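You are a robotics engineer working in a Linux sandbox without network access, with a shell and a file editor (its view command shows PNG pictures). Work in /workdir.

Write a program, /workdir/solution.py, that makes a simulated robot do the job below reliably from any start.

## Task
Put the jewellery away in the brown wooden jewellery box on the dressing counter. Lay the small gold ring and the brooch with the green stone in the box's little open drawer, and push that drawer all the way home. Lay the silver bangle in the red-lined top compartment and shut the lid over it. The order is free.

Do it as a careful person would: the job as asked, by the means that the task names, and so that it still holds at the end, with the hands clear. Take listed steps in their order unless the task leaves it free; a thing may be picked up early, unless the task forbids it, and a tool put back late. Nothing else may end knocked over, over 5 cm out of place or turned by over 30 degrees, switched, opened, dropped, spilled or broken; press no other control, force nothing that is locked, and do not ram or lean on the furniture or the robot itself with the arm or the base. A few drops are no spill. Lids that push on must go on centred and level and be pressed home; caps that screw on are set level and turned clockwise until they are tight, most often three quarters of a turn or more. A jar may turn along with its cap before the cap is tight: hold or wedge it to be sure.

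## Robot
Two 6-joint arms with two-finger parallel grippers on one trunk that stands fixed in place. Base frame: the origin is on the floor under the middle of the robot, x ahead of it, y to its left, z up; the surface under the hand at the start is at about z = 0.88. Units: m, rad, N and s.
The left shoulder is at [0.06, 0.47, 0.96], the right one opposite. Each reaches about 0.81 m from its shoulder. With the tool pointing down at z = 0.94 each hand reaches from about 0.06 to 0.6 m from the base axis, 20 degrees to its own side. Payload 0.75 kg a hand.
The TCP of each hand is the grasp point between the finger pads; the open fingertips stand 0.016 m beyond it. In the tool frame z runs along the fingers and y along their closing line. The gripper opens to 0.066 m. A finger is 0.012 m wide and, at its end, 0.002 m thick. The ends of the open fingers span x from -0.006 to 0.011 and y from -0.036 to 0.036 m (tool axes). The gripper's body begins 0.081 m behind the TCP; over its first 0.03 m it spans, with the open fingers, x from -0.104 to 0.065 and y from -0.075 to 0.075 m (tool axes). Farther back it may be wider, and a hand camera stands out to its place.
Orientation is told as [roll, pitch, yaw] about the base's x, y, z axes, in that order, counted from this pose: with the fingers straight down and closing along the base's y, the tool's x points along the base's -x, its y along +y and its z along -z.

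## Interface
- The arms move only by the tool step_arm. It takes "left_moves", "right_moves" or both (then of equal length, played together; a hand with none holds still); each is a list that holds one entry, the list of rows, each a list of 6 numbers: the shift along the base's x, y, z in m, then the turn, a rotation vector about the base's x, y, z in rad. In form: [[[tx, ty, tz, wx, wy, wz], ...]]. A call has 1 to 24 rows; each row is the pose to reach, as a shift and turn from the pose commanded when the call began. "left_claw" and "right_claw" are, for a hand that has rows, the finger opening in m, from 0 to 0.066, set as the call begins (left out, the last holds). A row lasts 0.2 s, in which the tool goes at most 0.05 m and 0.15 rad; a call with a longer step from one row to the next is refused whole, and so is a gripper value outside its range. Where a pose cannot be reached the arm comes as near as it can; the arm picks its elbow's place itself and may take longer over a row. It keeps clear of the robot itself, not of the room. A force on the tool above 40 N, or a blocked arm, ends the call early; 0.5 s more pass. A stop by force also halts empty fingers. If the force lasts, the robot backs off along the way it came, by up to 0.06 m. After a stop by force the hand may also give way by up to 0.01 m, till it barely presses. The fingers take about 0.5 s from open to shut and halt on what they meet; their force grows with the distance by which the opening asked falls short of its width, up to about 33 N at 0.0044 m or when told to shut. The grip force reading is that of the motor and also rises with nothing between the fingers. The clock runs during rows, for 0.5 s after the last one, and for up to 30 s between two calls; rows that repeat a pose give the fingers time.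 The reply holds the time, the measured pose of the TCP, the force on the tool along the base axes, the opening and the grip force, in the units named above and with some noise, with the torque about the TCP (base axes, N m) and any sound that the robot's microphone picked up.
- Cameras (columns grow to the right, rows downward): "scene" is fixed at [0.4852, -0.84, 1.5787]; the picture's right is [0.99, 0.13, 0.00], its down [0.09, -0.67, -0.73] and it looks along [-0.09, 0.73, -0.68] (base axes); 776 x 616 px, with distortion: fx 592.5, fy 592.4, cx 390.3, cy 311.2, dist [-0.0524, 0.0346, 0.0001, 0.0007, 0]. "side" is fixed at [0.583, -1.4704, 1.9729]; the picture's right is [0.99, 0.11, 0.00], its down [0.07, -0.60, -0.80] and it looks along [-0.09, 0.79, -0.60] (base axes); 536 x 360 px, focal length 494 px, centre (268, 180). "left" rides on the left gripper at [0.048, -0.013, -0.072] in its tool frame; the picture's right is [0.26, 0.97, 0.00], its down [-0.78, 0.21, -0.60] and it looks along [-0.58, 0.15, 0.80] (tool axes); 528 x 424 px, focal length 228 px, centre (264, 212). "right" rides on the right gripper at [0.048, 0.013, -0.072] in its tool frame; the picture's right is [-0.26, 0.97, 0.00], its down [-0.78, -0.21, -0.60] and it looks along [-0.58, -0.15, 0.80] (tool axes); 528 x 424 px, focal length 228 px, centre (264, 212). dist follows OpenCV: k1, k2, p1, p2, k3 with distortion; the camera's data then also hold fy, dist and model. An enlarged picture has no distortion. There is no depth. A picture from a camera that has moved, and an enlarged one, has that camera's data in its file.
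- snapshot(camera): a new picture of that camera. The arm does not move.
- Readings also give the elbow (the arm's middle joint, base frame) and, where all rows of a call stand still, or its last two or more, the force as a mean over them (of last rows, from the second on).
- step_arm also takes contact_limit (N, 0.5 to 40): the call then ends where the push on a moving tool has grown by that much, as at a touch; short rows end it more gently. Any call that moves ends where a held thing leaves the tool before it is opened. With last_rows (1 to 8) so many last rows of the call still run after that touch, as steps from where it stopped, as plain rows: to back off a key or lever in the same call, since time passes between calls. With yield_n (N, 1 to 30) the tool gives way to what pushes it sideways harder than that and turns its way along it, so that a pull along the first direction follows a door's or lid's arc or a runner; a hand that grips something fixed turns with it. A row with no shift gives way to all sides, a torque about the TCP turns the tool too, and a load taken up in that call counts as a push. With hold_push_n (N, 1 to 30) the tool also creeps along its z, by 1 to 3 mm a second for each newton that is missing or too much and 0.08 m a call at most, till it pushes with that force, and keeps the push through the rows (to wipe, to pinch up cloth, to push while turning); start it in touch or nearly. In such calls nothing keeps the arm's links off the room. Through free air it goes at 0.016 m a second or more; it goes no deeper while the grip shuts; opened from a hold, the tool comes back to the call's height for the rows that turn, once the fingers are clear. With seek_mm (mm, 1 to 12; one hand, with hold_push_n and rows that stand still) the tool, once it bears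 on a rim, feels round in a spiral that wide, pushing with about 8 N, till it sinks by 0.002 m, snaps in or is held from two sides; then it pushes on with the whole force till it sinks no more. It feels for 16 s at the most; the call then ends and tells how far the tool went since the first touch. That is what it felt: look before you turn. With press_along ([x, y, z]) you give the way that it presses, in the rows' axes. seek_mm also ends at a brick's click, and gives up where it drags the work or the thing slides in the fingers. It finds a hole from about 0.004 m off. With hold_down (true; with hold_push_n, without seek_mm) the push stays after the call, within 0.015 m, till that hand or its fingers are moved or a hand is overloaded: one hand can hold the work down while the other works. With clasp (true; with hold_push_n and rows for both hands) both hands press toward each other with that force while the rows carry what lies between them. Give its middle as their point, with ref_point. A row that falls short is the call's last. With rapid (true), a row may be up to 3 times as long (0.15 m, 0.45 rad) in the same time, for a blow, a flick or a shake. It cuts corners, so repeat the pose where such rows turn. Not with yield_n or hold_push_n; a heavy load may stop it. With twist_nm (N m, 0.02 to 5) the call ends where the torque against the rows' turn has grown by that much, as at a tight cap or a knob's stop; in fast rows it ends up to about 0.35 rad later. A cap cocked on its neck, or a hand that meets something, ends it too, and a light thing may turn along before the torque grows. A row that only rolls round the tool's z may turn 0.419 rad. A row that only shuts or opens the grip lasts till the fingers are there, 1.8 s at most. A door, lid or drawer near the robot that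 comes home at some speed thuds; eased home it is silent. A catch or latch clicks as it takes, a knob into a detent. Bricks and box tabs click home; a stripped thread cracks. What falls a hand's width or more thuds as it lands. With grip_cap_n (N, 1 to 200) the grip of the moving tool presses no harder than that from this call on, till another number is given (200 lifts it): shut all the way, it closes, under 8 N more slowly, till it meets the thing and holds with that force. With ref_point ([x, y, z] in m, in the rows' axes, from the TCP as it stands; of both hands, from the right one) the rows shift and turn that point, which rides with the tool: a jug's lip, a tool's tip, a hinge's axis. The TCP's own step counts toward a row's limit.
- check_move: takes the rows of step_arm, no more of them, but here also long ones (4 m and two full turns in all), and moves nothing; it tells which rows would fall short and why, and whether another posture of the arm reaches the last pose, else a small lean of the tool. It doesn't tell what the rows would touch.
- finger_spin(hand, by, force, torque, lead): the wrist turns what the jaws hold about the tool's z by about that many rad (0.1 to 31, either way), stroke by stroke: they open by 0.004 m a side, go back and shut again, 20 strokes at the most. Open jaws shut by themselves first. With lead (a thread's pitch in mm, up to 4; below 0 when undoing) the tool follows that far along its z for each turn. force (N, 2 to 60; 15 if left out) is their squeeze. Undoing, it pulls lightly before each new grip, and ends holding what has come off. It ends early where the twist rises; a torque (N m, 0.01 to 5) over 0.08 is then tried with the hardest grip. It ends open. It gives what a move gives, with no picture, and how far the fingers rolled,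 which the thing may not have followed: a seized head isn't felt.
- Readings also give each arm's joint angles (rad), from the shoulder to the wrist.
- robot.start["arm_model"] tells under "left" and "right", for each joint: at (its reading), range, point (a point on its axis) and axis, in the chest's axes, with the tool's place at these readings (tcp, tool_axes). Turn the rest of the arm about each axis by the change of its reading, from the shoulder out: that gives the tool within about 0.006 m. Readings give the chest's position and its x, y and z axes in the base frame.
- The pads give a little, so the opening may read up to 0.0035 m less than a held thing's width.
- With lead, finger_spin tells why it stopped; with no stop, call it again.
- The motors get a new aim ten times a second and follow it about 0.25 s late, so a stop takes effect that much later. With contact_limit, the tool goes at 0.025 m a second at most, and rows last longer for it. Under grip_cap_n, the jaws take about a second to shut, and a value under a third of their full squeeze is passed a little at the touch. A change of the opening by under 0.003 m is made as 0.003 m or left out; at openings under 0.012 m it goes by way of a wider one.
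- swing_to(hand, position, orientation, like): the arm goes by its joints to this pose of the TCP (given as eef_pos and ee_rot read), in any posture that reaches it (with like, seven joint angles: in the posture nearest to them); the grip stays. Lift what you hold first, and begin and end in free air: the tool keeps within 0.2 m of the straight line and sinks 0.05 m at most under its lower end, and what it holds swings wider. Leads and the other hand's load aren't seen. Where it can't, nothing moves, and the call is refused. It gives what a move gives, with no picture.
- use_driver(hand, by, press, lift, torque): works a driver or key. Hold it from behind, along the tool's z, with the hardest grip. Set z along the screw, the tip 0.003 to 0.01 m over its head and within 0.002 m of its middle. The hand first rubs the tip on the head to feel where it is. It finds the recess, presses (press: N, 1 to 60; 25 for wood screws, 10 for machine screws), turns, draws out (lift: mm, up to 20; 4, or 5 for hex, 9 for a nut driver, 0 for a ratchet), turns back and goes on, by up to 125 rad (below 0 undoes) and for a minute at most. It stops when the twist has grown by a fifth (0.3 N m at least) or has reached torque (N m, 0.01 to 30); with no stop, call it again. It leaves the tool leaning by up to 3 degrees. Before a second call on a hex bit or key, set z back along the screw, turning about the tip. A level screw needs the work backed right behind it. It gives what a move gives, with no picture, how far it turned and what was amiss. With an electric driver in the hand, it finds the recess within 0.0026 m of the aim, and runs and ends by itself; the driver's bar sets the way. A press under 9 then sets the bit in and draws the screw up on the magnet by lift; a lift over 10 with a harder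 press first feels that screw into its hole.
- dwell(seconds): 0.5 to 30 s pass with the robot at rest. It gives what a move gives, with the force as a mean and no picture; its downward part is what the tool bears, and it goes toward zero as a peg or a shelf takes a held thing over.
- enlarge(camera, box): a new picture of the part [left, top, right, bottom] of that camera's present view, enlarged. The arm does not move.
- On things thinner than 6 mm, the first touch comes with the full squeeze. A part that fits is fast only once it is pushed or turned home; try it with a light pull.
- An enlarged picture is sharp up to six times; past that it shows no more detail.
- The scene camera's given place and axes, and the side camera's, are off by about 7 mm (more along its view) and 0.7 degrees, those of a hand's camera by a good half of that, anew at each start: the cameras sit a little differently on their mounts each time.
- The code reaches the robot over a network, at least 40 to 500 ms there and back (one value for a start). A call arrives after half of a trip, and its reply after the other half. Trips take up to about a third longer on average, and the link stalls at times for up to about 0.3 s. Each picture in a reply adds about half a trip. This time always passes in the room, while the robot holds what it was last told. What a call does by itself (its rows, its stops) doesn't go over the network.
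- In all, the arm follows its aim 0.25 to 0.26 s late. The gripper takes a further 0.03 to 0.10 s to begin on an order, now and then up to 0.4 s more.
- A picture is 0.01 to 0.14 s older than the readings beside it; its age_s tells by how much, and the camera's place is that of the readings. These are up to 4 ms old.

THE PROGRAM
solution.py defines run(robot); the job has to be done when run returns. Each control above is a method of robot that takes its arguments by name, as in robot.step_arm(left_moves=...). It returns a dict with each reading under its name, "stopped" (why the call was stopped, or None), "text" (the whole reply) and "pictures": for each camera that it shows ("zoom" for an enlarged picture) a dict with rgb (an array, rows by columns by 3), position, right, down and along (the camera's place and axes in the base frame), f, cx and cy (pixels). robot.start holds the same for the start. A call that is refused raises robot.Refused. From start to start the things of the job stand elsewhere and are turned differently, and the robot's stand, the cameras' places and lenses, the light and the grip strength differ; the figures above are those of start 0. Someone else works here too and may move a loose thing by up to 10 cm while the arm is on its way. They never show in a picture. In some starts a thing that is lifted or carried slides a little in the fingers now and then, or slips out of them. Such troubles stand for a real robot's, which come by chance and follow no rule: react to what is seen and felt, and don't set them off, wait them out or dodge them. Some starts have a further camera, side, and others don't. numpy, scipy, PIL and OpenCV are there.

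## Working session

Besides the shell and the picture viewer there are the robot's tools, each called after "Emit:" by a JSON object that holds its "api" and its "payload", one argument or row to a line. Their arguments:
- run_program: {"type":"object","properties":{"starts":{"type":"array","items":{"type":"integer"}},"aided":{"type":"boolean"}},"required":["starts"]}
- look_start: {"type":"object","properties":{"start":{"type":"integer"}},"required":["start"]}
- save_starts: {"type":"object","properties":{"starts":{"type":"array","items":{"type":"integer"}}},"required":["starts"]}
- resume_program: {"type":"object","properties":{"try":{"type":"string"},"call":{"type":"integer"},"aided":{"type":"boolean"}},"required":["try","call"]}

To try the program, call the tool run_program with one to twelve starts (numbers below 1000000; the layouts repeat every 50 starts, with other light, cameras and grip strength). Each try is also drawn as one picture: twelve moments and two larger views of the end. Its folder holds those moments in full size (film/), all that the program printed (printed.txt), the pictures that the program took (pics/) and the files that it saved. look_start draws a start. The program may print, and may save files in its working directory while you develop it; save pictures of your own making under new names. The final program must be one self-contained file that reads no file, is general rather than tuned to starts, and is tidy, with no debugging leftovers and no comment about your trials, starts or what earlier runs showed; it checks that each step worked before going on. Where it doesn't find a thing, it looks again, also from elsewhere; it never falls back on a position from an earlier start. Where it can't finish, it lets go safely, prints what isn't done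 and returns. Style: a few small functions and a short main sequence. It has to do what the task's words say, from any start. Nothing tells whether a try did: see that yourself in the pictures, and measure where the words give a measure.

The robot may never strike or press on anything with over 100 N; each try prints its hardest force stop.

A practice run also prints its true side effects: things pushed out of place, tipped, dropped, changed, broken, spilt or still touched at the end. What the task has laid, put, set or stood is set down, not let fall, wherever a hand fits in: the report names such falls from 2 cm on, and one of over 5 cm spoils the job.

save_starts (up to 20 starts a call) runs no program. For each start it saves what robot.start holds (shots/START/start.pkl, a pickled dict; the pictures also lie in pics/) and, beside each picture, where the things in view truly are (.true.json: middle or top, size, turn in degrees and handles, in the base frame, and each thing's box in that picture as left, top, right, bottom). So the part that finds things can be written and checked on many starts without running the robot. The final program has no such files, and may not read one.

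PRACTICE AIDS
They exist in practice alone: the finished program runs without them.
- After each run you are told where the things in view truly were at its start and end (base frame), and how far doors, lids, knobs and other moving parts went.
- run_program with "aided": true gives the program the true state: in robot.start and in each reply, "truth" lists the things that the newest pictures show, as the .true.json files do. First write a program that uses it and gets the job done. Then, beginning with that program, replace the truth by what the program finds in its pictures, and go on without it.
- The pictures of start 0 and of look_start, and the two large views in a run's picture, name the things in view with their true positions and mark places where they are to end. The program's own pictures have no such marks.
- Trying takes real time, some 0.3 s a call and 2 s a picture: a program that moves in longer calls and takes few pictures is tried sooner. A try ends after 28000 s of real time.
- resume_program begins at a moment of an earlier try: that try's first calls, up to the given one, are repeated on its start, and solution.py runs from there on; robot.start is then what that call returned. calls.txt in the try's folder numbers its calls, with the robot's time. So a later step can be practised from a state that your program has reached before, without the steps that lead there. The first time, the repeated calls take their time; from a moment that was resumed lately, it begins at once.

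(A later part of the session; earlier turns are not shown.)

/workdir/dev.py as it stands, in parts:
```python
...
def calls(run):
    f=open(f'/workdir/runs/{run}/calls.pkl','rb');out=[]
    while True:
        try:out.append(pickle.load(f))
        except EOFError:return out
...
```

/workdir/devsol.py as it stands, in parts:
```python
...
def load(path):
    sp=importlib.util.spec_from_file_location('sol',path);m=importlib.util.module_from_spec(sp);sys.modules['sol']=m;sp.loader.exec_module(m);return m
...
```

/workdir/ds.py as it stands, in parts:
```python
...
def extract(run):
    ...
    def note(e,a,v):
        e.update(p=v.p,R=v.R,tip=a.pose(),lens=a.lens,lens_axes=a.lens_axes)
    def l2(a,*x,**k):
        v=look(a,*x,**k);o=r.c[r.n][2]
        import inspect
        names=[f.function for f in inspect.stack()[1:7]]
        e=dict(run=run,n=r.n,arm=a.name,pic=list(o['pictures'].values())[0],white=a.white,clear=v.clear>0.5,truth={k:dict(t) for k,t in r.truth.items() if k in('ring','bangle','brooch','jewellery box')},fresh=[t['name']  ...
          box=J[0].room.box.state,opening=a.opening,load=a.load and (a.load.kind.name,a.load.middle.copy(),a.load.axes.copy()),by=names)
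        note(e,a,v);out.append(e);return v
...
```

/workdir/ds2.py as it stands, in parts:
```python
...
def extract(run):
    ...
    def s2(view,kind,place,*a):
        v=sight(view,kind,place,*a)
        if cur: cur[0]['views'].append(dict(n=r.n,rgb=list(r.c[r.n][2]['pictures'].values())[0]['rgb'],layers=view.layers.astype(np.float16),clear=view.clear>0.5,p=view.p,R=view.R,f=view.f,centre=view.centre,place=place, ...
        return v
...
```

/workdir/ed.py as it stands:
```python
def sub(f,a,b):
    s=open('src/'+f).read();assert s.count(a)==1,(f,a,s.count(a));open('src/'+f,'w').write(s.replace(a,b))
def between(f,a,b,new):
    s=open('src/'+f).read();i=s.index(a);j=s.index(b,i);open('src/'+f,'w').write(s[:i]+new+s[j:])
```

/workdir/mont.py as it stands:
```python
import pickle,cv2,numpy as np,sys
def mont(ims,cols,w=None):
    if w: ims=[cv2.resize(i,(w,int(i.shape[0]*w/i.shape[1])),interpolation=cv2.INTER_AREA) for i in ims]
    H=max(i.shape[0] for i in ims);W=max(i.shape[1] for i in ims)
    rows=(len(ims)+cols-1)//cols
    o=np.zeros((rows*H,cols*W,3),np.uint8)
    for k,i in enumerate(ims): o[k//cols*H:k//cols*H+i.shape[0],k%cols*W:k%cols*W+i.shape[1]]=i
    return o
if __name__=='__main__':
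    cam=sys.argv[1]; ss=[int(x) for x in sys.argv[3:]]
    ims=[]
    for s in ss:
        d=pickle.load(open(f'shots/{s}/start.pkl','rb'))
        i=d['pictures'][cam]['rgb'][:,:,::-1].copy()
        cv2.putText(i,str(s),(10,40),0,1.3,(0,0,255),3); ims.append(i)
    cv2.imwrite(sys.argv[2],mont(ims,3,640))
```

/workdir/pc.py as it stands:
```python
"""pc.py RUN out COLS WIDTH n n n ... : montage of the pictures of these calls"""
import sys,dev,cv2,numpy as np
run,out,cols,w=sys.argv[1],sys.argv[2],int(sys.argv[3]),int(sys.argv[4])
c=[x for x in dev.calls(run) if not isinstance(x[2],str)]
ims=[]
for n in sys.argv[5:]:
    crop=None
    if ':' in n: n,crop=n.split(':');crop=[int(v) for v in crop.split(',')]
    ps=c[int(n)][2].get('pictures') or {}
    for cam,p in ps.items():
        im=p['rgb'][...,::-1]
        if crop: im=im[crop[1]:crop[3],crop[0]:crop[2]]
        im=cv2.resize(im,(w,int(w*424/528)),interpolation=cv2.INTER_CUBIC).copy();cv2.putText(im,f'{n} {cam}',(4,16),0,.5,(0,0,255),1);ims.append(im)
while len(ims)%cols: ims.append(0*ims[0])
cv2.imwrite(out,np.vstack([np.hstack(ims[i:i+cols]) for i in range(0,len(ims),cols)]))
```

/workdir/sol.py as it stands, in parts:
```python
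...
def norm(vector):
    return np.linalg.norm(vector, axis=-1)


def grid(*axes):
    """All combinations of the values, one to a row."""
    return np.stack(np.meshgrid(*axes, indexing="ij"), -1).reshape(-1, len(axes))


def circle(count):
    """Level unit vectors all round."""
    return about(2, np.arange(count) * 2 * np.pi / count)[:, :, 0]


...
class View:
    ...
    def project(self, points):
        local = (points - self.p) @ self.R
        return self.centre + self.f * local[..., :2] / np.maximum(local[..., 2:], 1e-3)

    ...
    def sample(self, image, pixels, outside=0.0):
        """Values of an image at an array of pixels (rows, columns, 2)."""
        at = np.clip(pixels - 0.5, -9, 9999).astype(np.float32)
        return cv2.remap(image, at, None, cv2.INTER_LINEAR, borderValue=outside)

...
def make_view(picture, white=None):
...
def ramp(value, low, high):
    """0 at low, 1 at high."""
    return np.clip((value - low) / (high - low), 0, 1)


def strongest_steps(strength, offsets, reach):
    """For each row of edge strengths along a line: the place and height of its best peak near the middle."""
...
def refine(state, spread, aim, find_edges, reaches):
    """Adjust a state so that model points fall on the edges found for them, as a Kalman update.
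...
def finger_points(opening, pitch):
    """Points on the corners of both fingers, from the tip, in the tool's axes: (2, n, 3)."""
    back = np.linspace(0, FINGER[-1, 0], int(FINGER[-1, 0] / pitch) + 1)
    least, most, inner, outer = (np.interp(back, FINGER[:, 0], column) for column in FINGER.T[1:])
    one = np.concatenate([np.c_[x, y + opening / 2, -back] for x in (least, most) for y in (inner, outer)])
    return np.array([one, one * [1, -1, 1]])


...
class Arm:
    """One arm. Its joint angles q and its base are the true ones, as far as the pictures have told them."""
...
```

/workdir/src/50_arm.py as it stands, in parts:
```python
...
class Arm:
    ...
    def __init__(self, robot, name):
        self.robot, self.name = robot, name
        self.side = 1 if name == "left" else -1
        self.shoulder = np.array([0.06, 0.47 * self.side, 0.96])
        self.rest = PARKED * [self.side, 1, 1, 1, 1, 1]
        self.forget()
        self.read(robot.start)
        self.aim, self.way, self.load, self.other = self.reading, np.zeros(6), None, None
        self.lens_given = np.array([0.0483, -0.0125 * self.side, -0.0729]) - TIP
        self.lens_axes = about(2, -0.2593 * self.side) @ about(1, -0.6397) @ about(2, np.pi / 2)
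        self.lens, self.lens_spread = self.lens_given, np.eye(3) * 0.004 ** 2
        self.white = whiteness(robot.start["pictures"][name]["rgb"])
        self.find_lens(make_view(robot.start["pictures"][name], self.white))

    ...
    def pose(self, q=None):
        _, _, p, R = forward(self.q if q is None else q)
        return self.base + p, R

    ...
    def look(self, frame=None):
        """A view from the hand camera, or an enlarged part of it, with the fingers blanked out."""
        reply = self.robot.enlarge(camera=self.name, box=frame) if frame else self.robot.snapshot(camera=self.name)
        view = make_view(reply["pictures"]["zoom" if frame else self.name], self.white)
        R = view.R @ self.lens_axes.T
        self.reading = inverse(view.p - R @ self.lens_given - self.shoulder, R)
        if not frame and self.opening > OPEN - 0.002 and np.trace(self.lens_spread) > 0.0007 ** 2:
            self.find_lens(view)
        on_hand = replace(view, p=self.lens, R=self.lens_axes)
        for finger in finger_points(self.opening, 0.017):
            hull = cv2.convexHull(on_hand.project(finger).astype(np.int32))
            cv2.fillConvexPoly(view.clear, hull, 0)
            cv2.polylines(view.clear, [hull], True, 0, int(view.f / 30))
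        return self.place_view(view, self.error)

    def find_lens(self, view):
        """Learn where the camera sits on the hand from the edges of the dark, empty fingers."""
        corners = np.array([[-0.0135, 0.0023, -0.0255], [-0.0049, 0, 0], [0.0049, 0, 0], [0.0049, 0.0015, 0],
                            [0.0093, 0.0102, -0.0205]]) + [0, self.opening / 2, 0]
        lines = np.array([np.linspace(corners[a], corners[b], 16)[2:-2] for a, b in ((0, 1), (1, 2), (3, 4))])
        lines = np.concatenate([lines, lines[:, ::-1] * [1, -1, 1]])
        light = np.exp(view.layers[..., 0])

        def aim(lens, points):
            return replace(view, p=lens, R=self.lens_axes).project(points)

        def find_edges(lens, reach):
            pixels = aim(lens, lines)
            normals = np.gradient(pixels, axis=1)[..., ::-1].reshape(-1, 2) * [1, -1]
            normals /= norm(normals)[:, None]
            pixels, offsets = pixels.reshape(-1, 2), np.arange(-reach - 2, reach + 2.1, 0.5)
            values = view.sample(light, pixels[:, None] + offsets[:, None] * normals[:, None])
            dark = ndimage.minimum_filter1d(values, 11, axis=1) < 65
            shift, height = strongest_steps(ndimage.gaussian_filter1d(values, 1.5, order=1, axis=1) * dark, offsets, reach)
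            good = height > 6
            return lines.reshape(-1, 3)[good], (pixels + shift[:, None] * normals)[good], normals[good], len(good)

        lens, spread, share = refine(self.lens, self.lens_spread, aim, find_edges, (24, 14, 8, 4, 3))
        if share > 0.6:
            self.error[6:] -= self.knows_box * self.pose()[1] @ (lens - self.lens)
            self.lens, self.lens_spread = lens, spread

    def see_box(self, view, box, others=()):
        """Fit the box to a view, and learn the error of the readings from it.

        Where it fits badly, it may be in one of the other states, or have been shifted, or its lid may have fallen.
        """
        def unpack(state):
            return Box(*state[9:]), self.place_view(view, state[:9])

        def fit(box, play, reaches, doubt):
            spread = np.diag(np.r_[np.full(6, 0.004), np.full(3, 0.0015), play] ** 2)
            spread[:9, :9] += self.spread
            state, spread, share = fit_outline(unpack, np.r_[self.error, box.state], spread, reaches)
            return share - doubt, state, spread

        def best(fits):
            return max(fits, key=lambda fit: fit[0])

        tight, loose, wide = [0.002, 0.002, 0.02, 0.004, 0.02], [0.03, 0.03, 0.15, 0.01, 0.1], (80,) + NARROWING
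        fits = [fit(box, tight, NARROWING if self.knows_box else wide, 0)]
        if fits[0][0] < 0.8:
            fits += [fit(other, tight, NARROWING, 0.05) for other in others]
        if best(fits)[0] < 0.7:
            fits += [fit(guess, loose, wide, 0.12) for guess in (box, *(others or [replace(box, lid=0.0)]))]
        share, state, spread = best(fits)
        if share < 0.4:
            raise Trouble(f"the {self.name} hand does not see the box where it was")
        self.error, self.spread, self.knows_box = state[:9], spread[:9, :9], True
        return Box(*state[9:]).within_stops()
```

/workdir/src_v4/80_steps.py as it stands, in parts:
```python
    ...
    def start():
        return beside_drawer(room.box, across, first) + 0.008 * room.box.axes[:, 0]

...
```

View /workdir/v/a.png

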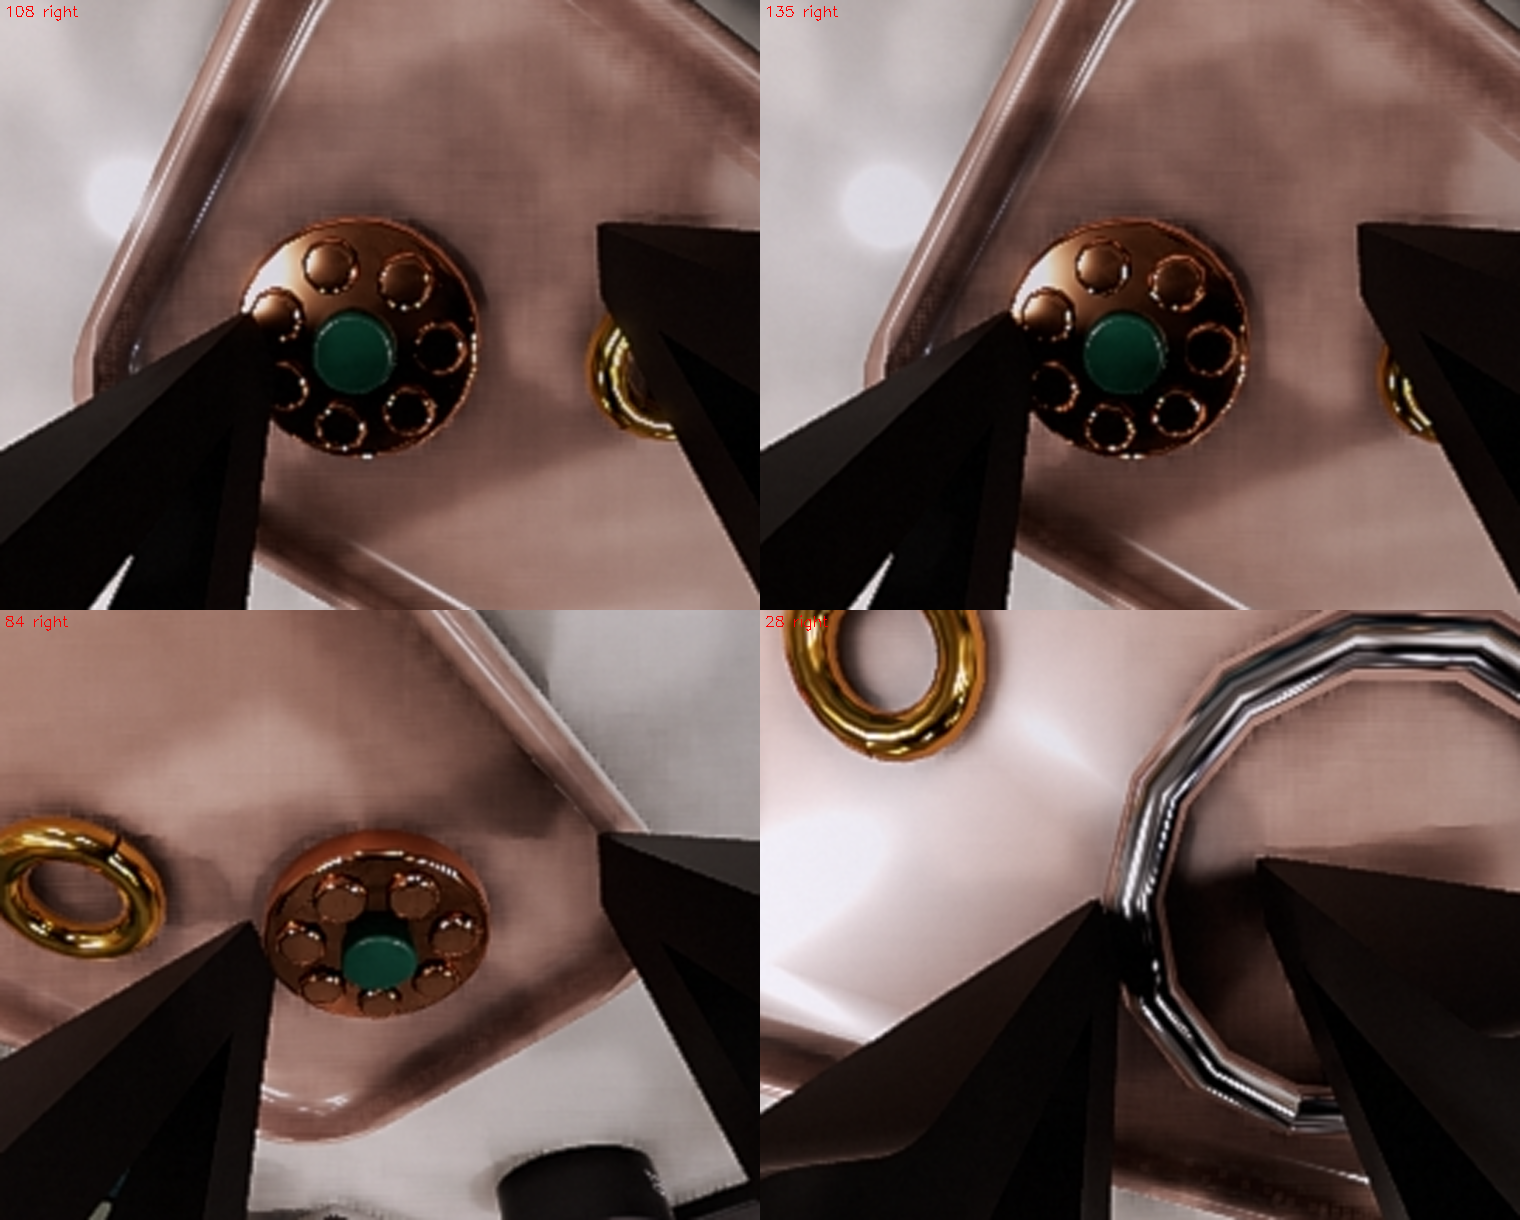

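```bash
cd /workdir; cat > t52.py <<'EOF'
import sol,pickle,sys,numpy as np,cv2
from sol import *
from mont import mont
np.set_printoptions(precision=1,suppress=True,linewidth=200)
class R: pass
last=[];rf=sol.refine
def g(*a):
    v=rf(*a);last.append(v);return v
sol.refine=g;ims=[]
for s in range(40):
    r=R();r.start=pickle.load(open(f'shots/{s}/start.pkl','rb'));o=[]
    for n in('right','left'):
        a=Arm(r,n);l,sp,sh=last[-1];o+=[n[0],'%.2f'%sh,(l-a.lens_given)*1e3]
        if sh<0.75:
            im=r.start['pictures'][n]['rgb'][...,::-1].copy();v=replace(make_view(r.start['pictures'][n]),p=l,R=a.lens_axes)
            for vv,col in((v,(0,0,255)),(replace(v,p=a.lens_given),(0,255,0))):
              for p in vv.project(finger_points(.066,.004).reshape(-1,3)): cv2.circle(im,tuple(np.int32(p)),1,col,-1)
            cv2.putText(im,f'{s} {n} {sh:.2f}',(4,16),0,.6,(255,0,0),2);ims.append(im)
    print(s,*o)
cv2.imwrite('v/a.png',mont(ims[:9],3))
EOF
OMP_NUM_THREADS=1 python t52.py
```

```text
0 r 0.99 [ 2.8 -3.3  3. ] l 0.97 [-1.1  0.5 -1.4]
1 r 0.99 [ 2.8 -0.   3. ] l 0.71 [-1.7  1.5 -0.6]
2 r 1.00 [ 1.6  2.6 -2.1] l 1.00 [ 2.4 -2.3 -3.6]
3 r 1.00 [-5.5  0.2 -0.8] l 1.00 [-3.4 -0.9  0.9]
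4 r 1.00 [-2.8 -2.2  3.9] l 0.72 [-1.4 -1.6 -2.7]
5 r 0.86 [-1.  -0.3 -3.9] l 0.94 [0.5 2.  0.8]
6 r 1.00 [-1.7  1.  -7.1] l 0.99 [ 2.2 -1.6 -5.3]
7 r 0.99 [ 3.2  0.8 -2. ] l 0.97 [ 0.1 -2.6 -2.8]
8 r 0.96 [ 4.   3.4 -1.5] l 0.88 [ 0.4 -4.9 -1.4]
9 r 1.00 [ 5.9 -0.8 -6.2] l 0.93 [0.1 5.1 1.3]
10 r 0.96 [2.4 2.2 3.5] l 1.00 [-0.   2.   2.9]
11 r 0.96 [-1.5  2.6 -0.3] l 0.58 [0.9 1.4 0.2]
12 r 0.94 [ 4.6  1.4 -5.4] l 0.94 [1.4 1.  4.2]
13 r 0.97 [-1.5 -0.3 -2.8] l 1.00 [ 6.3 -0.6 -3.9]
14 r 0.83 [1.5 4.  0.2] l 0.94 [ 0.7 -1.5 -0.9]
15 r 0.82 [ 1.2 -0.7  1.7] l 0.97 [-4.5 -2.7  1.4]
16 r 0.97 [ 6.1  5.  -5.1] l 0.50 [ 0.6 -2.2 -0.6]
17 r 0.46 [-2.  -4.5 -2.5] l 0.67 [ 3.4  0.3 -2.3]
18 r 0.97 [-4.6  0.7  3.3] l 0.90 [-1.5 -1.   3.1]
19 r 0.94 [-1.  -0.1  2.4] l 0.97 [ 2.  -1.7 -6.4]
20 r 0.99 [ 2.6 -0.6 -0. ] l 0.92 [0.9 2.  3.6]
21 r 0.97 [ 1.3 -0.6  2.9] l 0.96 [-0.2  0.6 -0.3]
22 r 0.81 [-1.4 -0.1  0.1] l 0.99 [-0.7 -1.5 -4.2]
23 r 0.85 [-0.3  4.   1.1] l 0.61 [ 2.9 -2.8 -1.9]
24 r 0.97 [ 4.3  0.2 -5.1] l 0.40 [ 0.3  1.2 -0.3]
25 r 0.72 [ 0.3  4.2 -3. ] l 0.92 [ 3.7 -3.2 -1.5]
26 r 0.97 [2.2 3.3 1.6] l 0.90 [ 1.4  2.3 -0.8]
27 r 1.00 [ 1.3  0.3 -2.7] l 0.96 [-4.5  3.2  2.2]
28 r 1.00 [-2.9 -0.4  1.1] l 1.00 [-4.1 -0.4  0.5]
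29 r 0.92 [1.6 1.1 0.4] l 0.61 [-2.7  0.2 -1.1]
30 r 1.00 [-0.9 -4.3 -1.8] l 0.50 [-1.   1.4 -1.9]
31 r 0.97 [ 1.9 -2.7 -1.1] l 0.99 [-1.8  1.2 -0.3]
32 r 0.97 [-2.3  2.5  1.8] l 0.78 [3.7 1.  3.1]
33 r 0.96 [ 2.1  0.3 -2.4] l 1.00 [-0.4 -4.8 -0.2]
34 r 1.00 [ 1.8 -4.5  0.8] l 1.00 [-1.2 -0.1 -0.5]
35 r 0.79 [-7.8  0.6  4.3] l 0.88 [ 0.2  0.6 -4.3]
36 r 1.00 [-4.5  2.6  0.2] l 0.85 [0.1 5.2 0.1]
37 r 1.00 [-1.   3.8 -0.6] l 0.96 [-1.6  4.1  2.7]
38 r 1.00 [-5.2 -0.4  5. ] l 0.96 [-1.1 -1.6 -4.6]
39 r 0.96 [-4.5  3.1  5.6] l 0.93 [ 2.  -1.9 -2.8]
```

View /workdir/v/a.png

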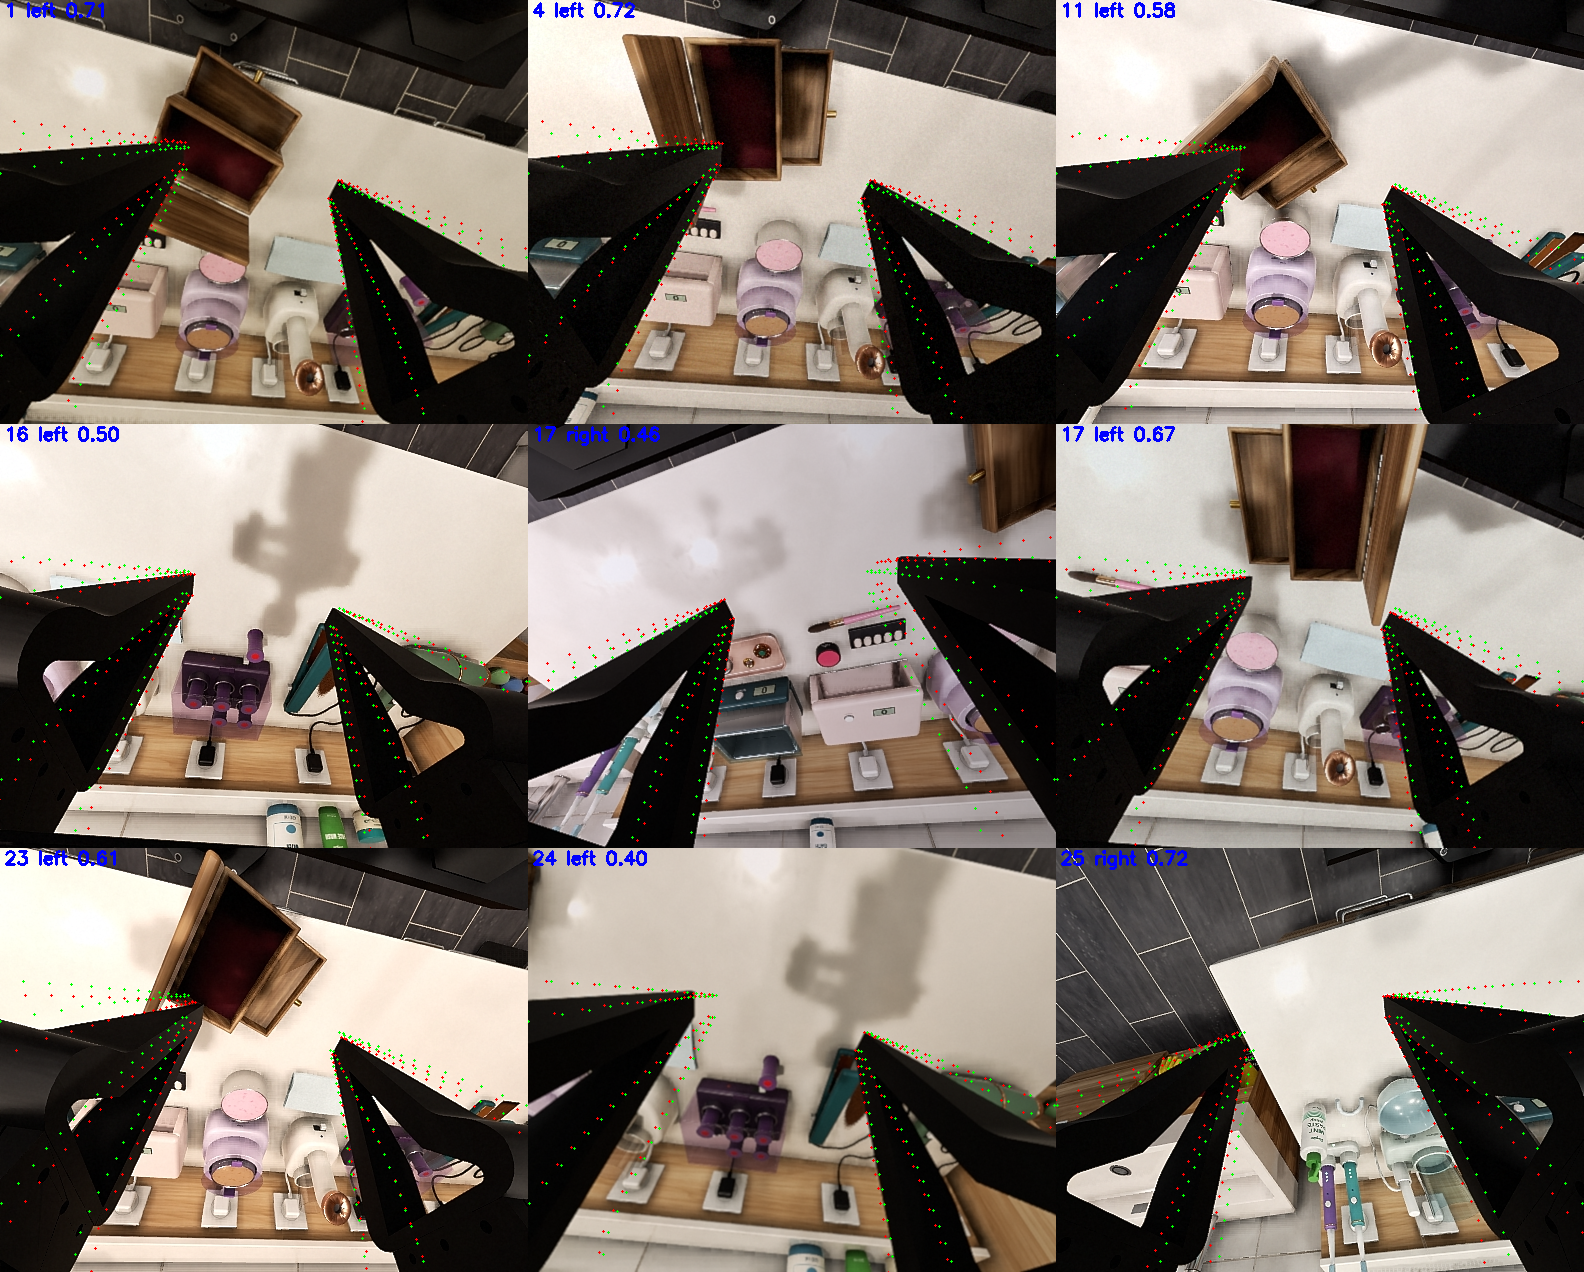

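```bash
cd /workdir; cp -r src src_v6; python - <<'EOF'
from ed import *
f='src/50_arm.py'
import inspect,ed; print(inspect.getsource(ed))
EOF
```

```text
def sub(f,a,b):
    s=open('src/'+f).read();assert s.count(a)==1,(f,a,s.count(a));open('src/'+f,'w').write(s.replace(a,b))
def between(f,a,b,new):
    s=open('src/'+f).read();i=s.index(a);j=s.index(b,i);open('src/'+f,'w').write(s[:i]+new+s[j:])
```

```bash
cd /workdir; python - <<'EOF'
from ed import *
f='50_arm.py'
between(f,'    def find_lens(self, view):','    def see_box(','''    def find_lens(self, view):
        """Learn where the camera sits on the hand from the edges of the dark, empty fingers. The best fit so far counts."""
        corners = np.array([[-0.0135, 0.0023, -0.0255], [-0.0049, 0, 0], [0.0049, 0, 0], [0.0049, 0.0015, 0],
                            [0.0093, 0.0102, -0.0205]]) + [0, self.opening / 2, 0]
        lines = np.array([np.linspace(corners[a], corners[b], 16)[2:-2] for a, b in ((0, 1), (1, 2), (3, 4))])
        lines = np.concatenate([lines, lines[:, ::-1] * [1, -1, 1]])
        points, light = lines.reshape(-1, 3), np.exp(view.layers[..., 0])

        def aim(lens, points):
            return replace(view, p=lens, R=self.lens_axes).project(points)

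        normals = np.gradient(aim(self.lens_given, lines), axis=1)[..., ::-1].reshape(-1, 2) * [1, -1]
        normals /= norm(normals)[:, None]

        def find_edges(lens, reach):
            pixels, offsets = aim(lens, points), np.arange(-reach - 2, reach + 2.1, 0.5)
            values = view.sample(light, pixels[:, None] + offsets[:, None] * normals[:, None])
            dark = ndimage.minimum_filter1d(values, 11, axis=1) < 65
            shift, height = strongest_steps(ndimage.gaussian_filter1d(values, 1.5, order=1, axis=1) * dark, offsets, reach)
            good = height > 6
            return points[good], (pixels + shift[:, None] * normals)[good], normals[good], len(good)

        trials = self.lens_given + grid(*[np.linspace(-0.014, 0.014, 21)] * 3)
        bright = cv2.GaussianBlur(ramp(light, 45, 85), (0, 0), 2)
        outside, inside = (view.sample(bright, aim(trials[:, None], points) + step * normals) for step in (3, -3))
        rough = trials[(outside - inside).sum(1).argmax()]
        lens, _, share = refine(rough, np.eye(3) * 0.004 ** 2, aim, find_edges, (5, 4, 3))
        if share > self.lens_share:
            self.error[6:] -= self.knows_box * self.pose()[1] @ (lens - self.lens)
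            self.lens, self.lens_share = lens, share

''')
sub(f,'self.lens, self.lens_spread = self.lens_given, np.eye(3) * 0.004 ** 2','self.lens, self.lens_share = self.lens_given, 0.5')
sub(f,'np.trace(self.lens_spread) > 0.0007 ** 2','self.lens_share < 0.95')
EOF
sh build.sh; sed -i 's/sh<0.75/sh<0.85/' t52.py; OMP_NUM_THREADS=1 python t52.py
```

```text
0 r 0.99 [ 2.7 -3.3  3.1] l 0.97 [-1.1  0.5 -1.4]
1 r 0.99 [ 2.8 -0.   3.1] l 0.72 [-1.8  1.5 -0.6]
2 r 1.00 [ 1.7  2.6 -2.1] l 1.00 [ 2.5 -2.3 -3.8]
3 r 1.00 [-5.6  0.2 -0.7] l 1.00 [-3.4 -0.9  0.9]
4 r 1.00 [-2.9 -2.2  4.1] l 0.72 [-1.3 -1.7 -3. ]
5 r 0.88 [-1.  -0.3 -4. ] l 0.94 [0.5 2.  0.9]
6 r 1.00 [-1.6  1.  -7.5] l 0.99 [ 2.3 -1.6 -5.6]
7 r 0.99 [ 3.3  0.9 -2.1] l 0.99 [ 0.  -2.7 -3. ]
8 r 0.94 [ 4.1  3.4 -1.6] l 0.88 [ 0.4 -4.9 -1.4]
9 r 1.00 [ 6.1 -0.8 -6.6] l 0.93 [0.1 5.1 1.3]
10 r 0.96 [2.4 2.2 3.6] l 0.99 [-0.1  2.   3. ]
11 r 0.96 [-1.6  2.6 -0.3] l 0.58 [0.9 1.4 0.2]
12 r 0.96 [ 4.7  1.5 -5.8] l 0.93 [1.4 1.  4.4]
13 r 0.97 [-1.5 -0.3 -2.9] l 1.00 [ 6.3 -0.6 -4.1]
14 r 0.83 [1.6 4.1 0. ] l 0.94 [ 0.7 -1.5 -1. ]
15 r 0.82 [ 1.2 -0.7  1.8] l 0.97 [-4.5 -2.7  1.5]
16 r 0.97 [ 6.3  5.1 -5.8] l 0.93 [ 4.3 -0.7 -8.7]
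17 r 1.00 [-6.  -8.7  7. ] l 0.96 [ 5.4 -1.7 -7.3]
18 r 0.89 [-4.7  0.7  3.8] l 0.90 [-1.5 -1.   3.2]
19 r 0.92 [-1.2 -0.1  3. ] l 0.96 [ 2.  -1.8 -6.9]
20 r 0.99 [ 2.6 -0.6  0. ] l 1.00 [0.9 2.1 3.9]
21 r 0.97 [ 1.3 -0.6  3. ] l 0.96 [-0.2  0.6 -0.3]
22 r 0.82 [-1.4 -0.1  0.2] l 0.99 [-0.7 -1.5 -4.4]
23 r 0.85 [-0.3  4.   1.2] l 0.83 [ 5.3 -5.3 -6.9]
24 r 0.97 [ 4.4  0.2 -5.4] l 0.90 [-3.6  5.6  8.5]
25 r 0.76 [ 1.1  3.9 -5.2] l 0.92 [ 3.8 -3.2 -1.7]
26 r 0.97 [2.2 3.3 1.8] l 0.90 [ 1.5  2.4 -0.8]
27 r 1.00 [ 1.3  0.3 -2.8] l 0.96 [-4.5  3.2  2.4]
28 r 1.00 [-2.9 -0.4  1.1] l 1.00 [-4.2 -0.4  0.7]
29 r 0.92 [1.6 1.1 0.4] l 0.61 [-2.7  0.2 -1.2]
30 r 1.00 [-0.9 -4.3 -1.7] l 0.58 [ 0.5 -0.2 -5.4]
31 r 0.97 [ 1.9 -2.7 -1.1] l 0.99 [-1.8  1.2 -0.3]
32 r 0.97 [-2.4  2.6  2.3] l 0.78 [3.8 1.1 3.4]
33 r 0.96 [ 2.2  0.3 -2.4] l 1.00 [-0.4 -4.8 -0.1]
34 r 1.00 [ 1.8 -4.5  0.9] l 1.00 [-1.2 -0.1 -0.5]
35 r 0.79 [-7.9  0.5  4.6] l 0.88 [ 0.2  0.6 -4.7]
36 r 1.00 [-4.5  2.6  0.2] l 0.83 [0.2 5.3 0.3]
37 r 1.00 [-1.   3.8 -0.6] l 0.96 [-1.7  4.1  2.8]
38 r 1.00 [-5.3 -0.4  5.3] l 0.96 [-1.1 -1.6 -4.8]
39 r 0.97 [-4.5  3.1  5.8] l 0.93 [ 2.1 -1.9 -3. ]
```

View /workdir/v/a.png

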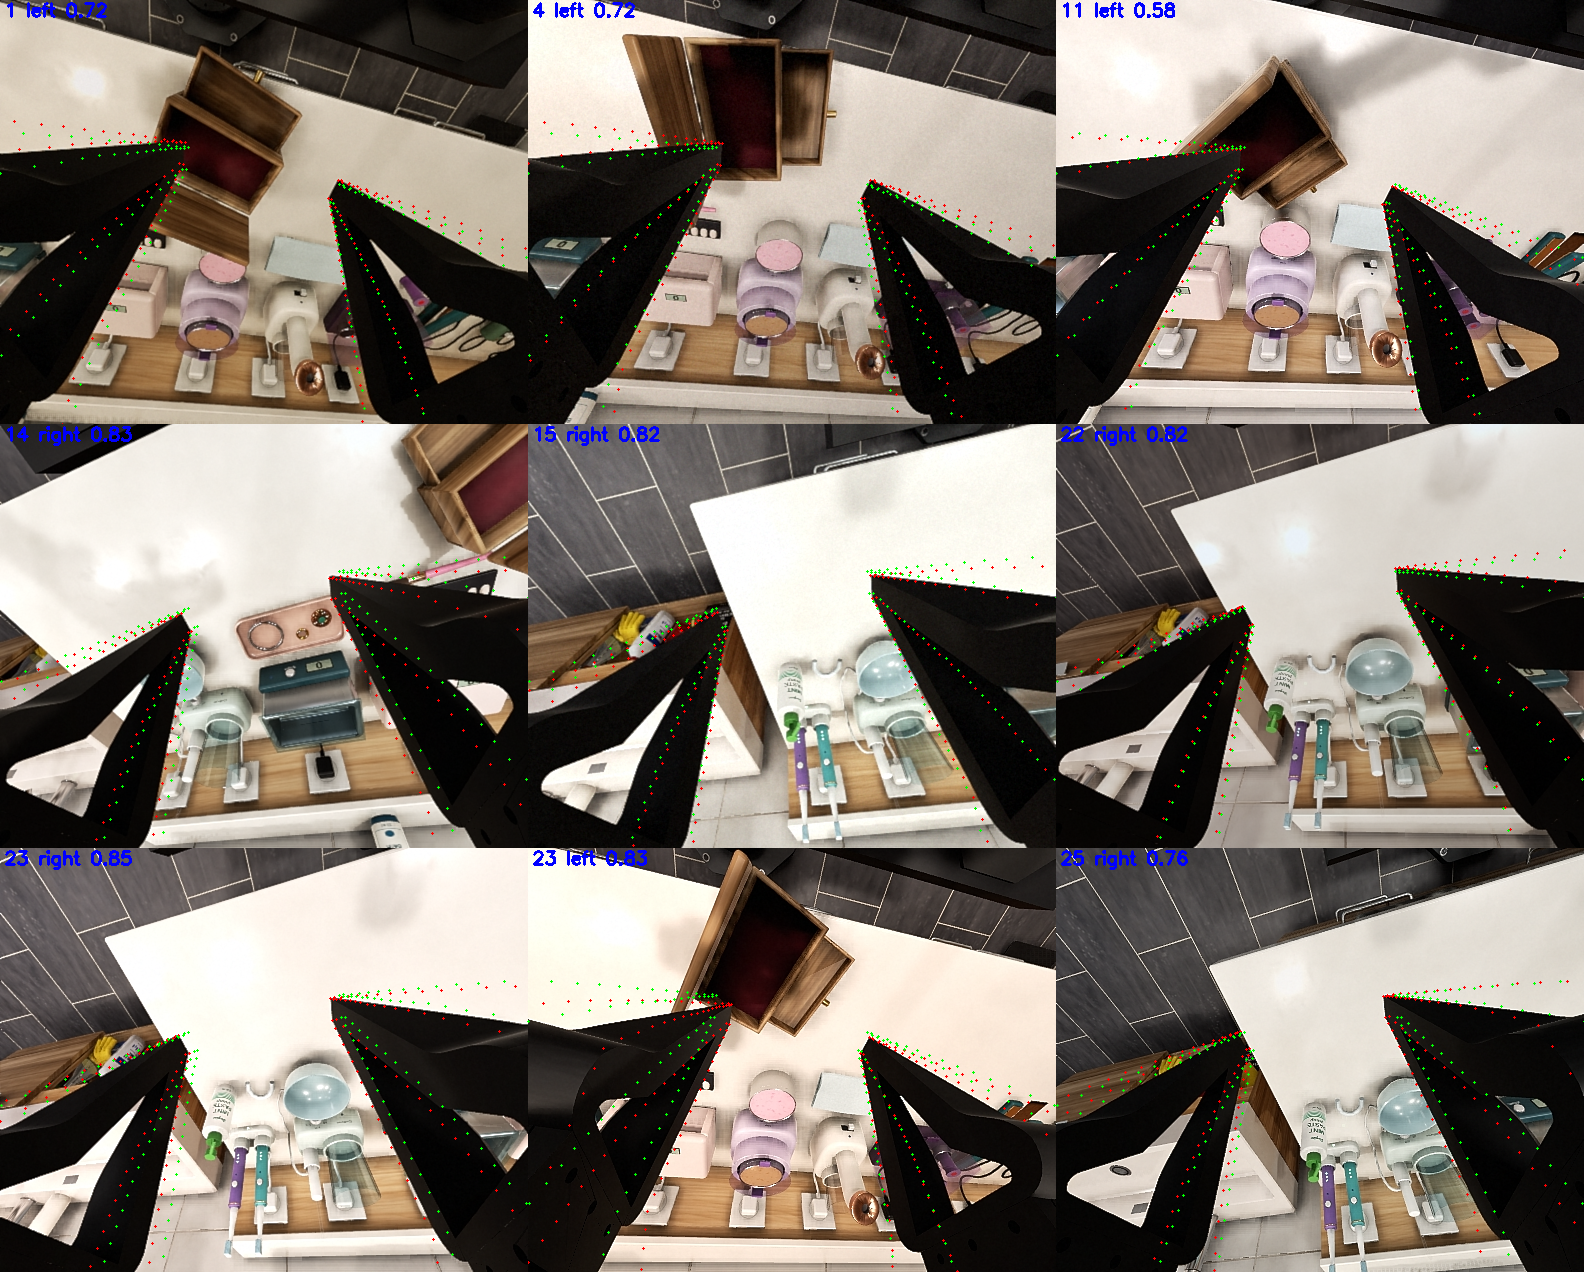

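```bash
cd /workdir; cat > t53.py <<'EOF'
import sol,pickle,sys,numpy as np,cv2,dev
from sol import *
np.set_printoptions(precision=1,suppress=True,linewidth=200)
class R: pass
last=[];rf=sol.refine
def g(*a):
    v=rf(*a);last.append(v);return v
sol.refine=g
for run in sys.argv[1:]:
    c=[x for x in dev.calls(run) if not isinstance(x[2],str)];r=R();r.start=c[0][2];arms={n:Arm(r,n) for n in('right','left')};res={n:[] for n in arms};w={n:.066 for n in arms}
    for name,kw,o in c:
        for n in arms:
            w[n]=o.get(n+'_gripper_width',w[n])
            if n in (o.get('pictures') or {}) and w[n]>0.064:
                a=arms[n];a.opening=w[n];a.find_lens(make_view(o['pictures'][n],a.white));res[n].append(np.r_[last[-1][2],(last[-1][0]-a.lens_given)*1e3])
    for n in arms:
        e=np.array(res[n]);b=e[e[:,0].argmax()];print(run,n[0],'best %.2f'%b[0],b[1:],' '.join('%.2f:%.1f'%(x[0],norm(x[1:]-b[1:])) for x in e[:9]))
EOF
OMP_NUM_THREADS=1 python t53.py 019_start17 019_start23 019_start24 019_start25 019_start30 019_start35 017_start11 019_start22
```

```text
019_start17 r best 1.00 [-6.  -8.7  7. ] 1.00:0.0 1.00:0.0 0.76:0.2 0.93:0.3 0.74:0.1 1.00:0.0 0.71:0.5 0.92:0.2 1.00:0.0
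019_start17 l best 0.96 [ 5.4 -1.7 -7.3] 0.96:0.0 0.96:1.1 0.86:1.2
019_start23 r best 1.00 [-0.4  4.   1.1] 0.85:0.2 0.93:0.2 0.90:0.1 1.00:0.0 0.92:0.1 1.00:0.0 0.88:0.1 1.00:0.1 1.00:0.0
019_start23 l best 1.00 [ 5.3 -5.3 -7. ] 0.83:0.1 0.96:0.1 0.81:0.1 1.00:0.0 0.79:0.1 0.74:0.1 0.75:0.1 1.00:0.1
019_start24 r best 1.00 [ 4.4  0.2 -5.4] 0.97:0.0 0.94:0.0 0.96:0.0 0.99:0.5 0.83:0.6 1.00:0.0 0.99:0.0 0.79:0.2 0.78:0.2
019_start24 l best 0.94 [-3.6  5.5  8.5] 0.90:0.1 0.58:2.4 0.94:0.0 0.93:0.6 0.93:0.1
019_start25 r best 0.96 [ 0.2  4.3 -2.9] 0.76:2.5 0.76:0.2 0.92:0.3 0.96:0.0 0.65:1.0 0.57:0.3
019_start25 l best 1.00 [ 3.7 -3.3 -1.6] 0.92:0.1 0.57:0.2 0.71:2.7 1.00:0.0 1.00:0.1 1.00:0.0 1.00:0.0 0.58:0.7
019_start30 r best 1.00 [-0.9 -4.3 -1.7] 1.00:0.0 1.00:0.2 0.85:0.3 1.00:0.3 0.68:3.6 0.83:0.2 1.00:0.2 1.00:0.1
019_start30 l best 1.00 [ 0.6 -0.2 -5.7] 0.58:0.3 0.88:0.2 0.47:0.8 1.00:0.0 0.93:0.1 0.93:0.2 1.00:0.0 1.00:0.1
019_start35 r best 0.96 [-8.3  0.5  4.3] 0.79:0.5 0.83:0.5 0.51:0.7 0.83:0.7 0.85:0.3 0.85:0.0 0.83:0.5 0.76:0.6 0.96:0.0
019_start35 l best 1.00 [ 0.2  0.6 -4.5] 0.88:0.2 0.47:0.2 1.00:0.0 0.83:0.3 0.90:0.1
017_start11 r best 1.00 [-1.6  2.7 -0.4] 0.96:0.1 0.90:0.2 1.00:0.0 0.96:0.2 0.76:0.3 0.99:0.0 0.64:0.1 0.97:0.1
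017_start11 l best 0.96 [ 1.   1.3 -0.1] 0.58:0.3 0.93:0.3 0.94:0.2 0.93:0.3 0.94:0.3 0.94:0.0 0.96:0.0 0.85:0.1
019_start22 r best 1.00 [-1.7 -0.   0.2] 0.82:0.3 0.90:0.2 0.88:0.2 0.99:0.2 0.90:0.2 1.00:0.0 1.00:0.2 1.00:0.0
019_start22 l best 0.99 [-0.7 -1.5 -4.4] 0.99:0.0 0.94:0.0 0.83:0.0 0.94:0.2 0.94:0.1 0.89:0.1 0.74:0.1 0.94:0.2 0.97:0.1
```

```bash
cd /workdir; export OMP_NUM_THREADS=1 OPENBLAS_NUM_THREADS=1
sed -i "s/if k in('ring','bangle','brooch','jewellery box')/if k in('ring','bangle','brooch','jewellery box','jewellery box drawer','jewellery box lid')/; s/e.update(p=v.p,R=v.R,tip=a.pose(),lens=a.lens,lens_axes=a.lens_axes)/e.update(p=v.p,R=v.R,tip=a.pose(),lens=a.lens,lens_axes=a.lens_axes,error=a.error.copy(),spread=a.spread.copy(),reading=a.reading.copy())/" ds.py
(python ds.py $(ls runs | grep '^019') > o1.txt 2>&1 &) ; (python ds.py $(ls runs | grep '^017') > o2.txt 2>&1 &) ; grep -v ' mv ' runs/019_start34/trace.txt | cut -c1-190 | awk '$1>=185' | head -40
```

```text
187 298.5   cand ring [(0.1, [400, 42, 958])] T [317.  25. 892.]
188 298.5   sight ring None [(0.1, [399, 42, 960])] T [317.  25. 892.] tilt 90 
191 302.0   see_box l [0.86] dtip [ 0.8 -0.3 -0.1] [400.1 109.8] yaw 183.0 drawer 58.2 lid 0.0 T [394. 108.] 184.0 0.06 -0.0
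191 302.0   cand ring [] T [317.  25. 892.]
194 305.4   see_box l [0.92] dtip [-0.  -0.   0.1] [400.1 109.8] yaw 183.0 drawer 59.7 lid 0.0 T [394. 108.] 184.0 0.06 -0.0
194 305.4   cand ring [] T [317.  25. 892.]
199 316.9   cand ring [] T [317.  25. 892.]
202 320.2   cand ring [] T [317.  25. 892.]
206 328.7   cand ring [] T [317.  25. 892.]
209 332.4   cand ring [] T [317.  25. 892.]
213 339.5   cand ring [] T [317.  25. 892.]
216 342.7   cand ring [] T [317.  25. 892.]
219 345.9   cand ring [] T [317.  25. 892.]
220 350.9   cost look there 2.6
223 355.6   cand ring [] T [317.  25. 892.]
226 359.3   cand ring [] T [317.  25. 892.]
226 359.3 TROUBLE in find the ring is not to be seen
230 364.5 survey [400.6 109.6] yaw 182.8 drawer 59.6 lid 0.0 [0.9, 0.9, 0.74, 0.74, 0.27, 0.2, 0.68, 0.68, 0.31, 0.26, 0.65, 0.65, 0.32, 0.26, 0.6, 0.6, 0.36, 0.36, 0.89, 0.89, 0.5, 0.5] T [
233 377.2   see_box l [0.93] dtip [1.7 3.4 0.8] [400.6 109.6] yaw 182.5 drawer 60.0 lid 0.0 T [394. 108.] 184.0 0.06 -0.0
236 380.6   cand ring [] T [317.  25. 892.]
241 392.7   cand ring [(0.17, [396, -6, 882])] T [317.  25. 892.]
242 392.7   sight ring None [(0.16, [397, -7, 885])] T [317.  25. 892.] tilt 90 
245 396.3   see_box l [0.9] dtip [ 1.8  1.5 -1.5] [400.1 109.6] yaw 182.6 drawer 60.0 lid 0.0 T [394. 108.] 184.0 0.06 -0.0
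245 396.3   cand ring [] T [317.  25. 892.]
248 399.7   see_box l [0.91] dtip [ 0.2  0.4 -0. ] [400.1 109.6] yaw 182.6 drawer 60.0 lid 0.0 T [394. 108.] 184.0 0.06 -0.0
248 399.7   cand ring [] T [317.  25. 892.]
249 405.9   cost look there 2.6
252 411.7   see_box r [0.89] dtip [ 3.8 -1.3  1.8] [400.  109.6] yaw 183.0 drawer 60.0 lid 0.0 T [394. 108.] 184.0 0.06 -0.0
255 416.6   cand ring [] T [317.  25. 892.]
258 419.9   cand ring [] T [317.  25. 892.]
262 428.1   cand ring [] T [317.  25. 892.]
265 431.7   cand ring [] T [317.  25. 892.]
269 438.1   cand ring [] T [317.  25. 892.]
272 441.4   cand ring [] T [317.  25. 892.]
275 444.7   cand ring [] T [317.  25. 892.]
276 449.5   cost look there 2.6
279 454.0   cand ring [] T [317.  25. 892.]
282 457.6   cand ring [] T [317.  25. 892.]
282 457.6 TROUBLE in find the ring is not to be seen
286 462.7 survey [400.7 109.5] yaw 183.0 drawer 59.7 lid 0.0 [0.89, 0.89, 0.74, 0.74, 0.26, 0.21, 0.68, 0.68, 0.3, 0.24, 0.65, 0.65, 0.32, 0.28, 0.63, 0.63, 0.36, 0.36, 0.89, 0.89, 0.47, 0.4
```

```bash
cd /workdir; awk '$1>=160 && $1<=186' runs/019_start34/trace.txt | cut -c1-230; cat runs/019_start34/printed.txt | head -5; python pc.py 019_start34 v/a.png 3 528 $(python - <<'EOF'
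import sys; sys.path.insert(0,'/workdir')
import dev
c=[x for x in dev.calls('019_start34') if not isinstance(x[2],str)]
print(*[n for n in range(168,195) if c[n][2].get('pictures')][:9])
EOF
)
```

```text
160 247.5     mv r 1 tip [ 530.3 -396.4  901.2] e [-0.5 -0.6 -0.7] F [ 2. -0.  5.] bear -4.8 bend 1.56
161 247.5   sight ring [-0.1 -0.2  0. ] [(0.99, [529, -395, 885])] T [ 526. -396.  887.] tilt 0 
162 248.9     mv r 1 tip [ 529.7 -395.5  895.7] e [-1.1  0.6 -1.2] F [1. 1. 5.] bear -5.3 bend 1.57
163 249.7     mv r 1 tip [ 530.1 -395.9  893.5] e [-0.6  0.2 -0.4] F [0. 1. 5.] bear -5.6 bend 1.57
164 250.6     mv r 1 tip [ 530.3 -396.   891.2] e [-0.5  0.1  0.3] F [2. 1. 5.] bear -4.9 bend 1.57
165 251.5     mv r 1 tip [ 530.6 -395.8  889. ] e [-0.2  0.2  1.1] F [1. 1. 8.] bear -2.5 bend 1.58
166 252.3     mv r 1 tip [ 531.7 -395.8  888.9] e [0.9 0.3 4. ] F [ 0.  1. 10.] bear -0.6 bend 1.57
167 253.2     mv r 1 tip [ 532.4 -395.7  888.8] e [1.6 0.3 6.9] F [-2. -0. 14.] bear 3.2 bend 1.58
168 254.1     mv r 1 tip [ 532.2 -395.8  889.1] e [-0.2 -0.1  0.3] F [-2. -1.  6.] bear -4.1 bend 1.58
168 254.1   touch off 4.9
169 254.1   sight ring [ 1.8 -0.8  0. ] [(0.98, [531, -396, 890])] T [ 527. -396.  887.] tilt 0 
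170 255.6     grip 0.0223 32.9
171 257.1     mv r 1 tip [ 534.  -393.9  925.9] e [1.3 0.8 1.7] F [ 1.  0. -8.] bear -17.1 bend 1.52
171 257.1 took [-1.4  0.  -1.4] 0.0221
171 257.1   cost lay the ring down 3.8
171 257.1 LAY right [323.7 126.3 891. ] local [ 75.1 -20.   11. ] (yaw -165 roll -15 pitch 22) askew 15
172 263.4 TROUBLE in send the right arm was stopped: stopped in row 23 (right hand): the held thing left the tool; the commanded pose is now the measured one
174 265.6     mv r 1 tip [301.   44.7 981.7] e [-1.4  1.2 -2. ] F [ 0.  1. -8.] bear -15.7 bend 0.80
176 273.1     mv r 36 tip [ 161.8 -588.8 1094.2] e [-1.2  3.7  6.1] F [ 5. -4.  6.] bear -26.3 bend 1.84
177 273.1 survey [400.6 109.6] yaw 182.8 drawer 58.2 lid 0.0 [0.89, 0.9, 0.75, 0.75, 0.27, 0.24, 0.7, 0.7, 0.31, 0.24, 0.65, 0.65, 0.32, 0.25, 0.6, 0.61, 0.36, 0.36, 0.89, 0.89, 0.46, 0.47] T [394. 108.] 184.0 0.06 -0.0
178 284.1     mv l 36 tip [294.2  84.9 976.3] e [0.7 2.8 1.1] F [-10.  13.  -4.] bear -13.4 bend 1.57
180 285.2   cand ring [(0.07, [350, 172, 958])] T [317.  25. 892.]
181 285.2   sight ring None [] T [317.  25. 892.] tilt 90 
182 289.9     mv l 36 tip [ 169.2  594.8 1091.4] e [ 1.3 -3.8  3.8] F [7. 6. 8.] bear -26.3 bend 1.85
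185 297.5     mv l 36 tip [303.4  36.1 985.4] e [-1.1 -0.2 -2.1] F [-8. 20. -5.] bear -13.3 bend 1.01
Trouble: the right arm was stopped: stopped in row 23 (right hand): the held thing left the tool; the commanded pose is now the measured one.
Trouble: the ring is not to be seen.
Trouble: the ring is not to be seen.
Trouble: the ring is not to be seen.
Trouble: the ring is not to be seen.
```

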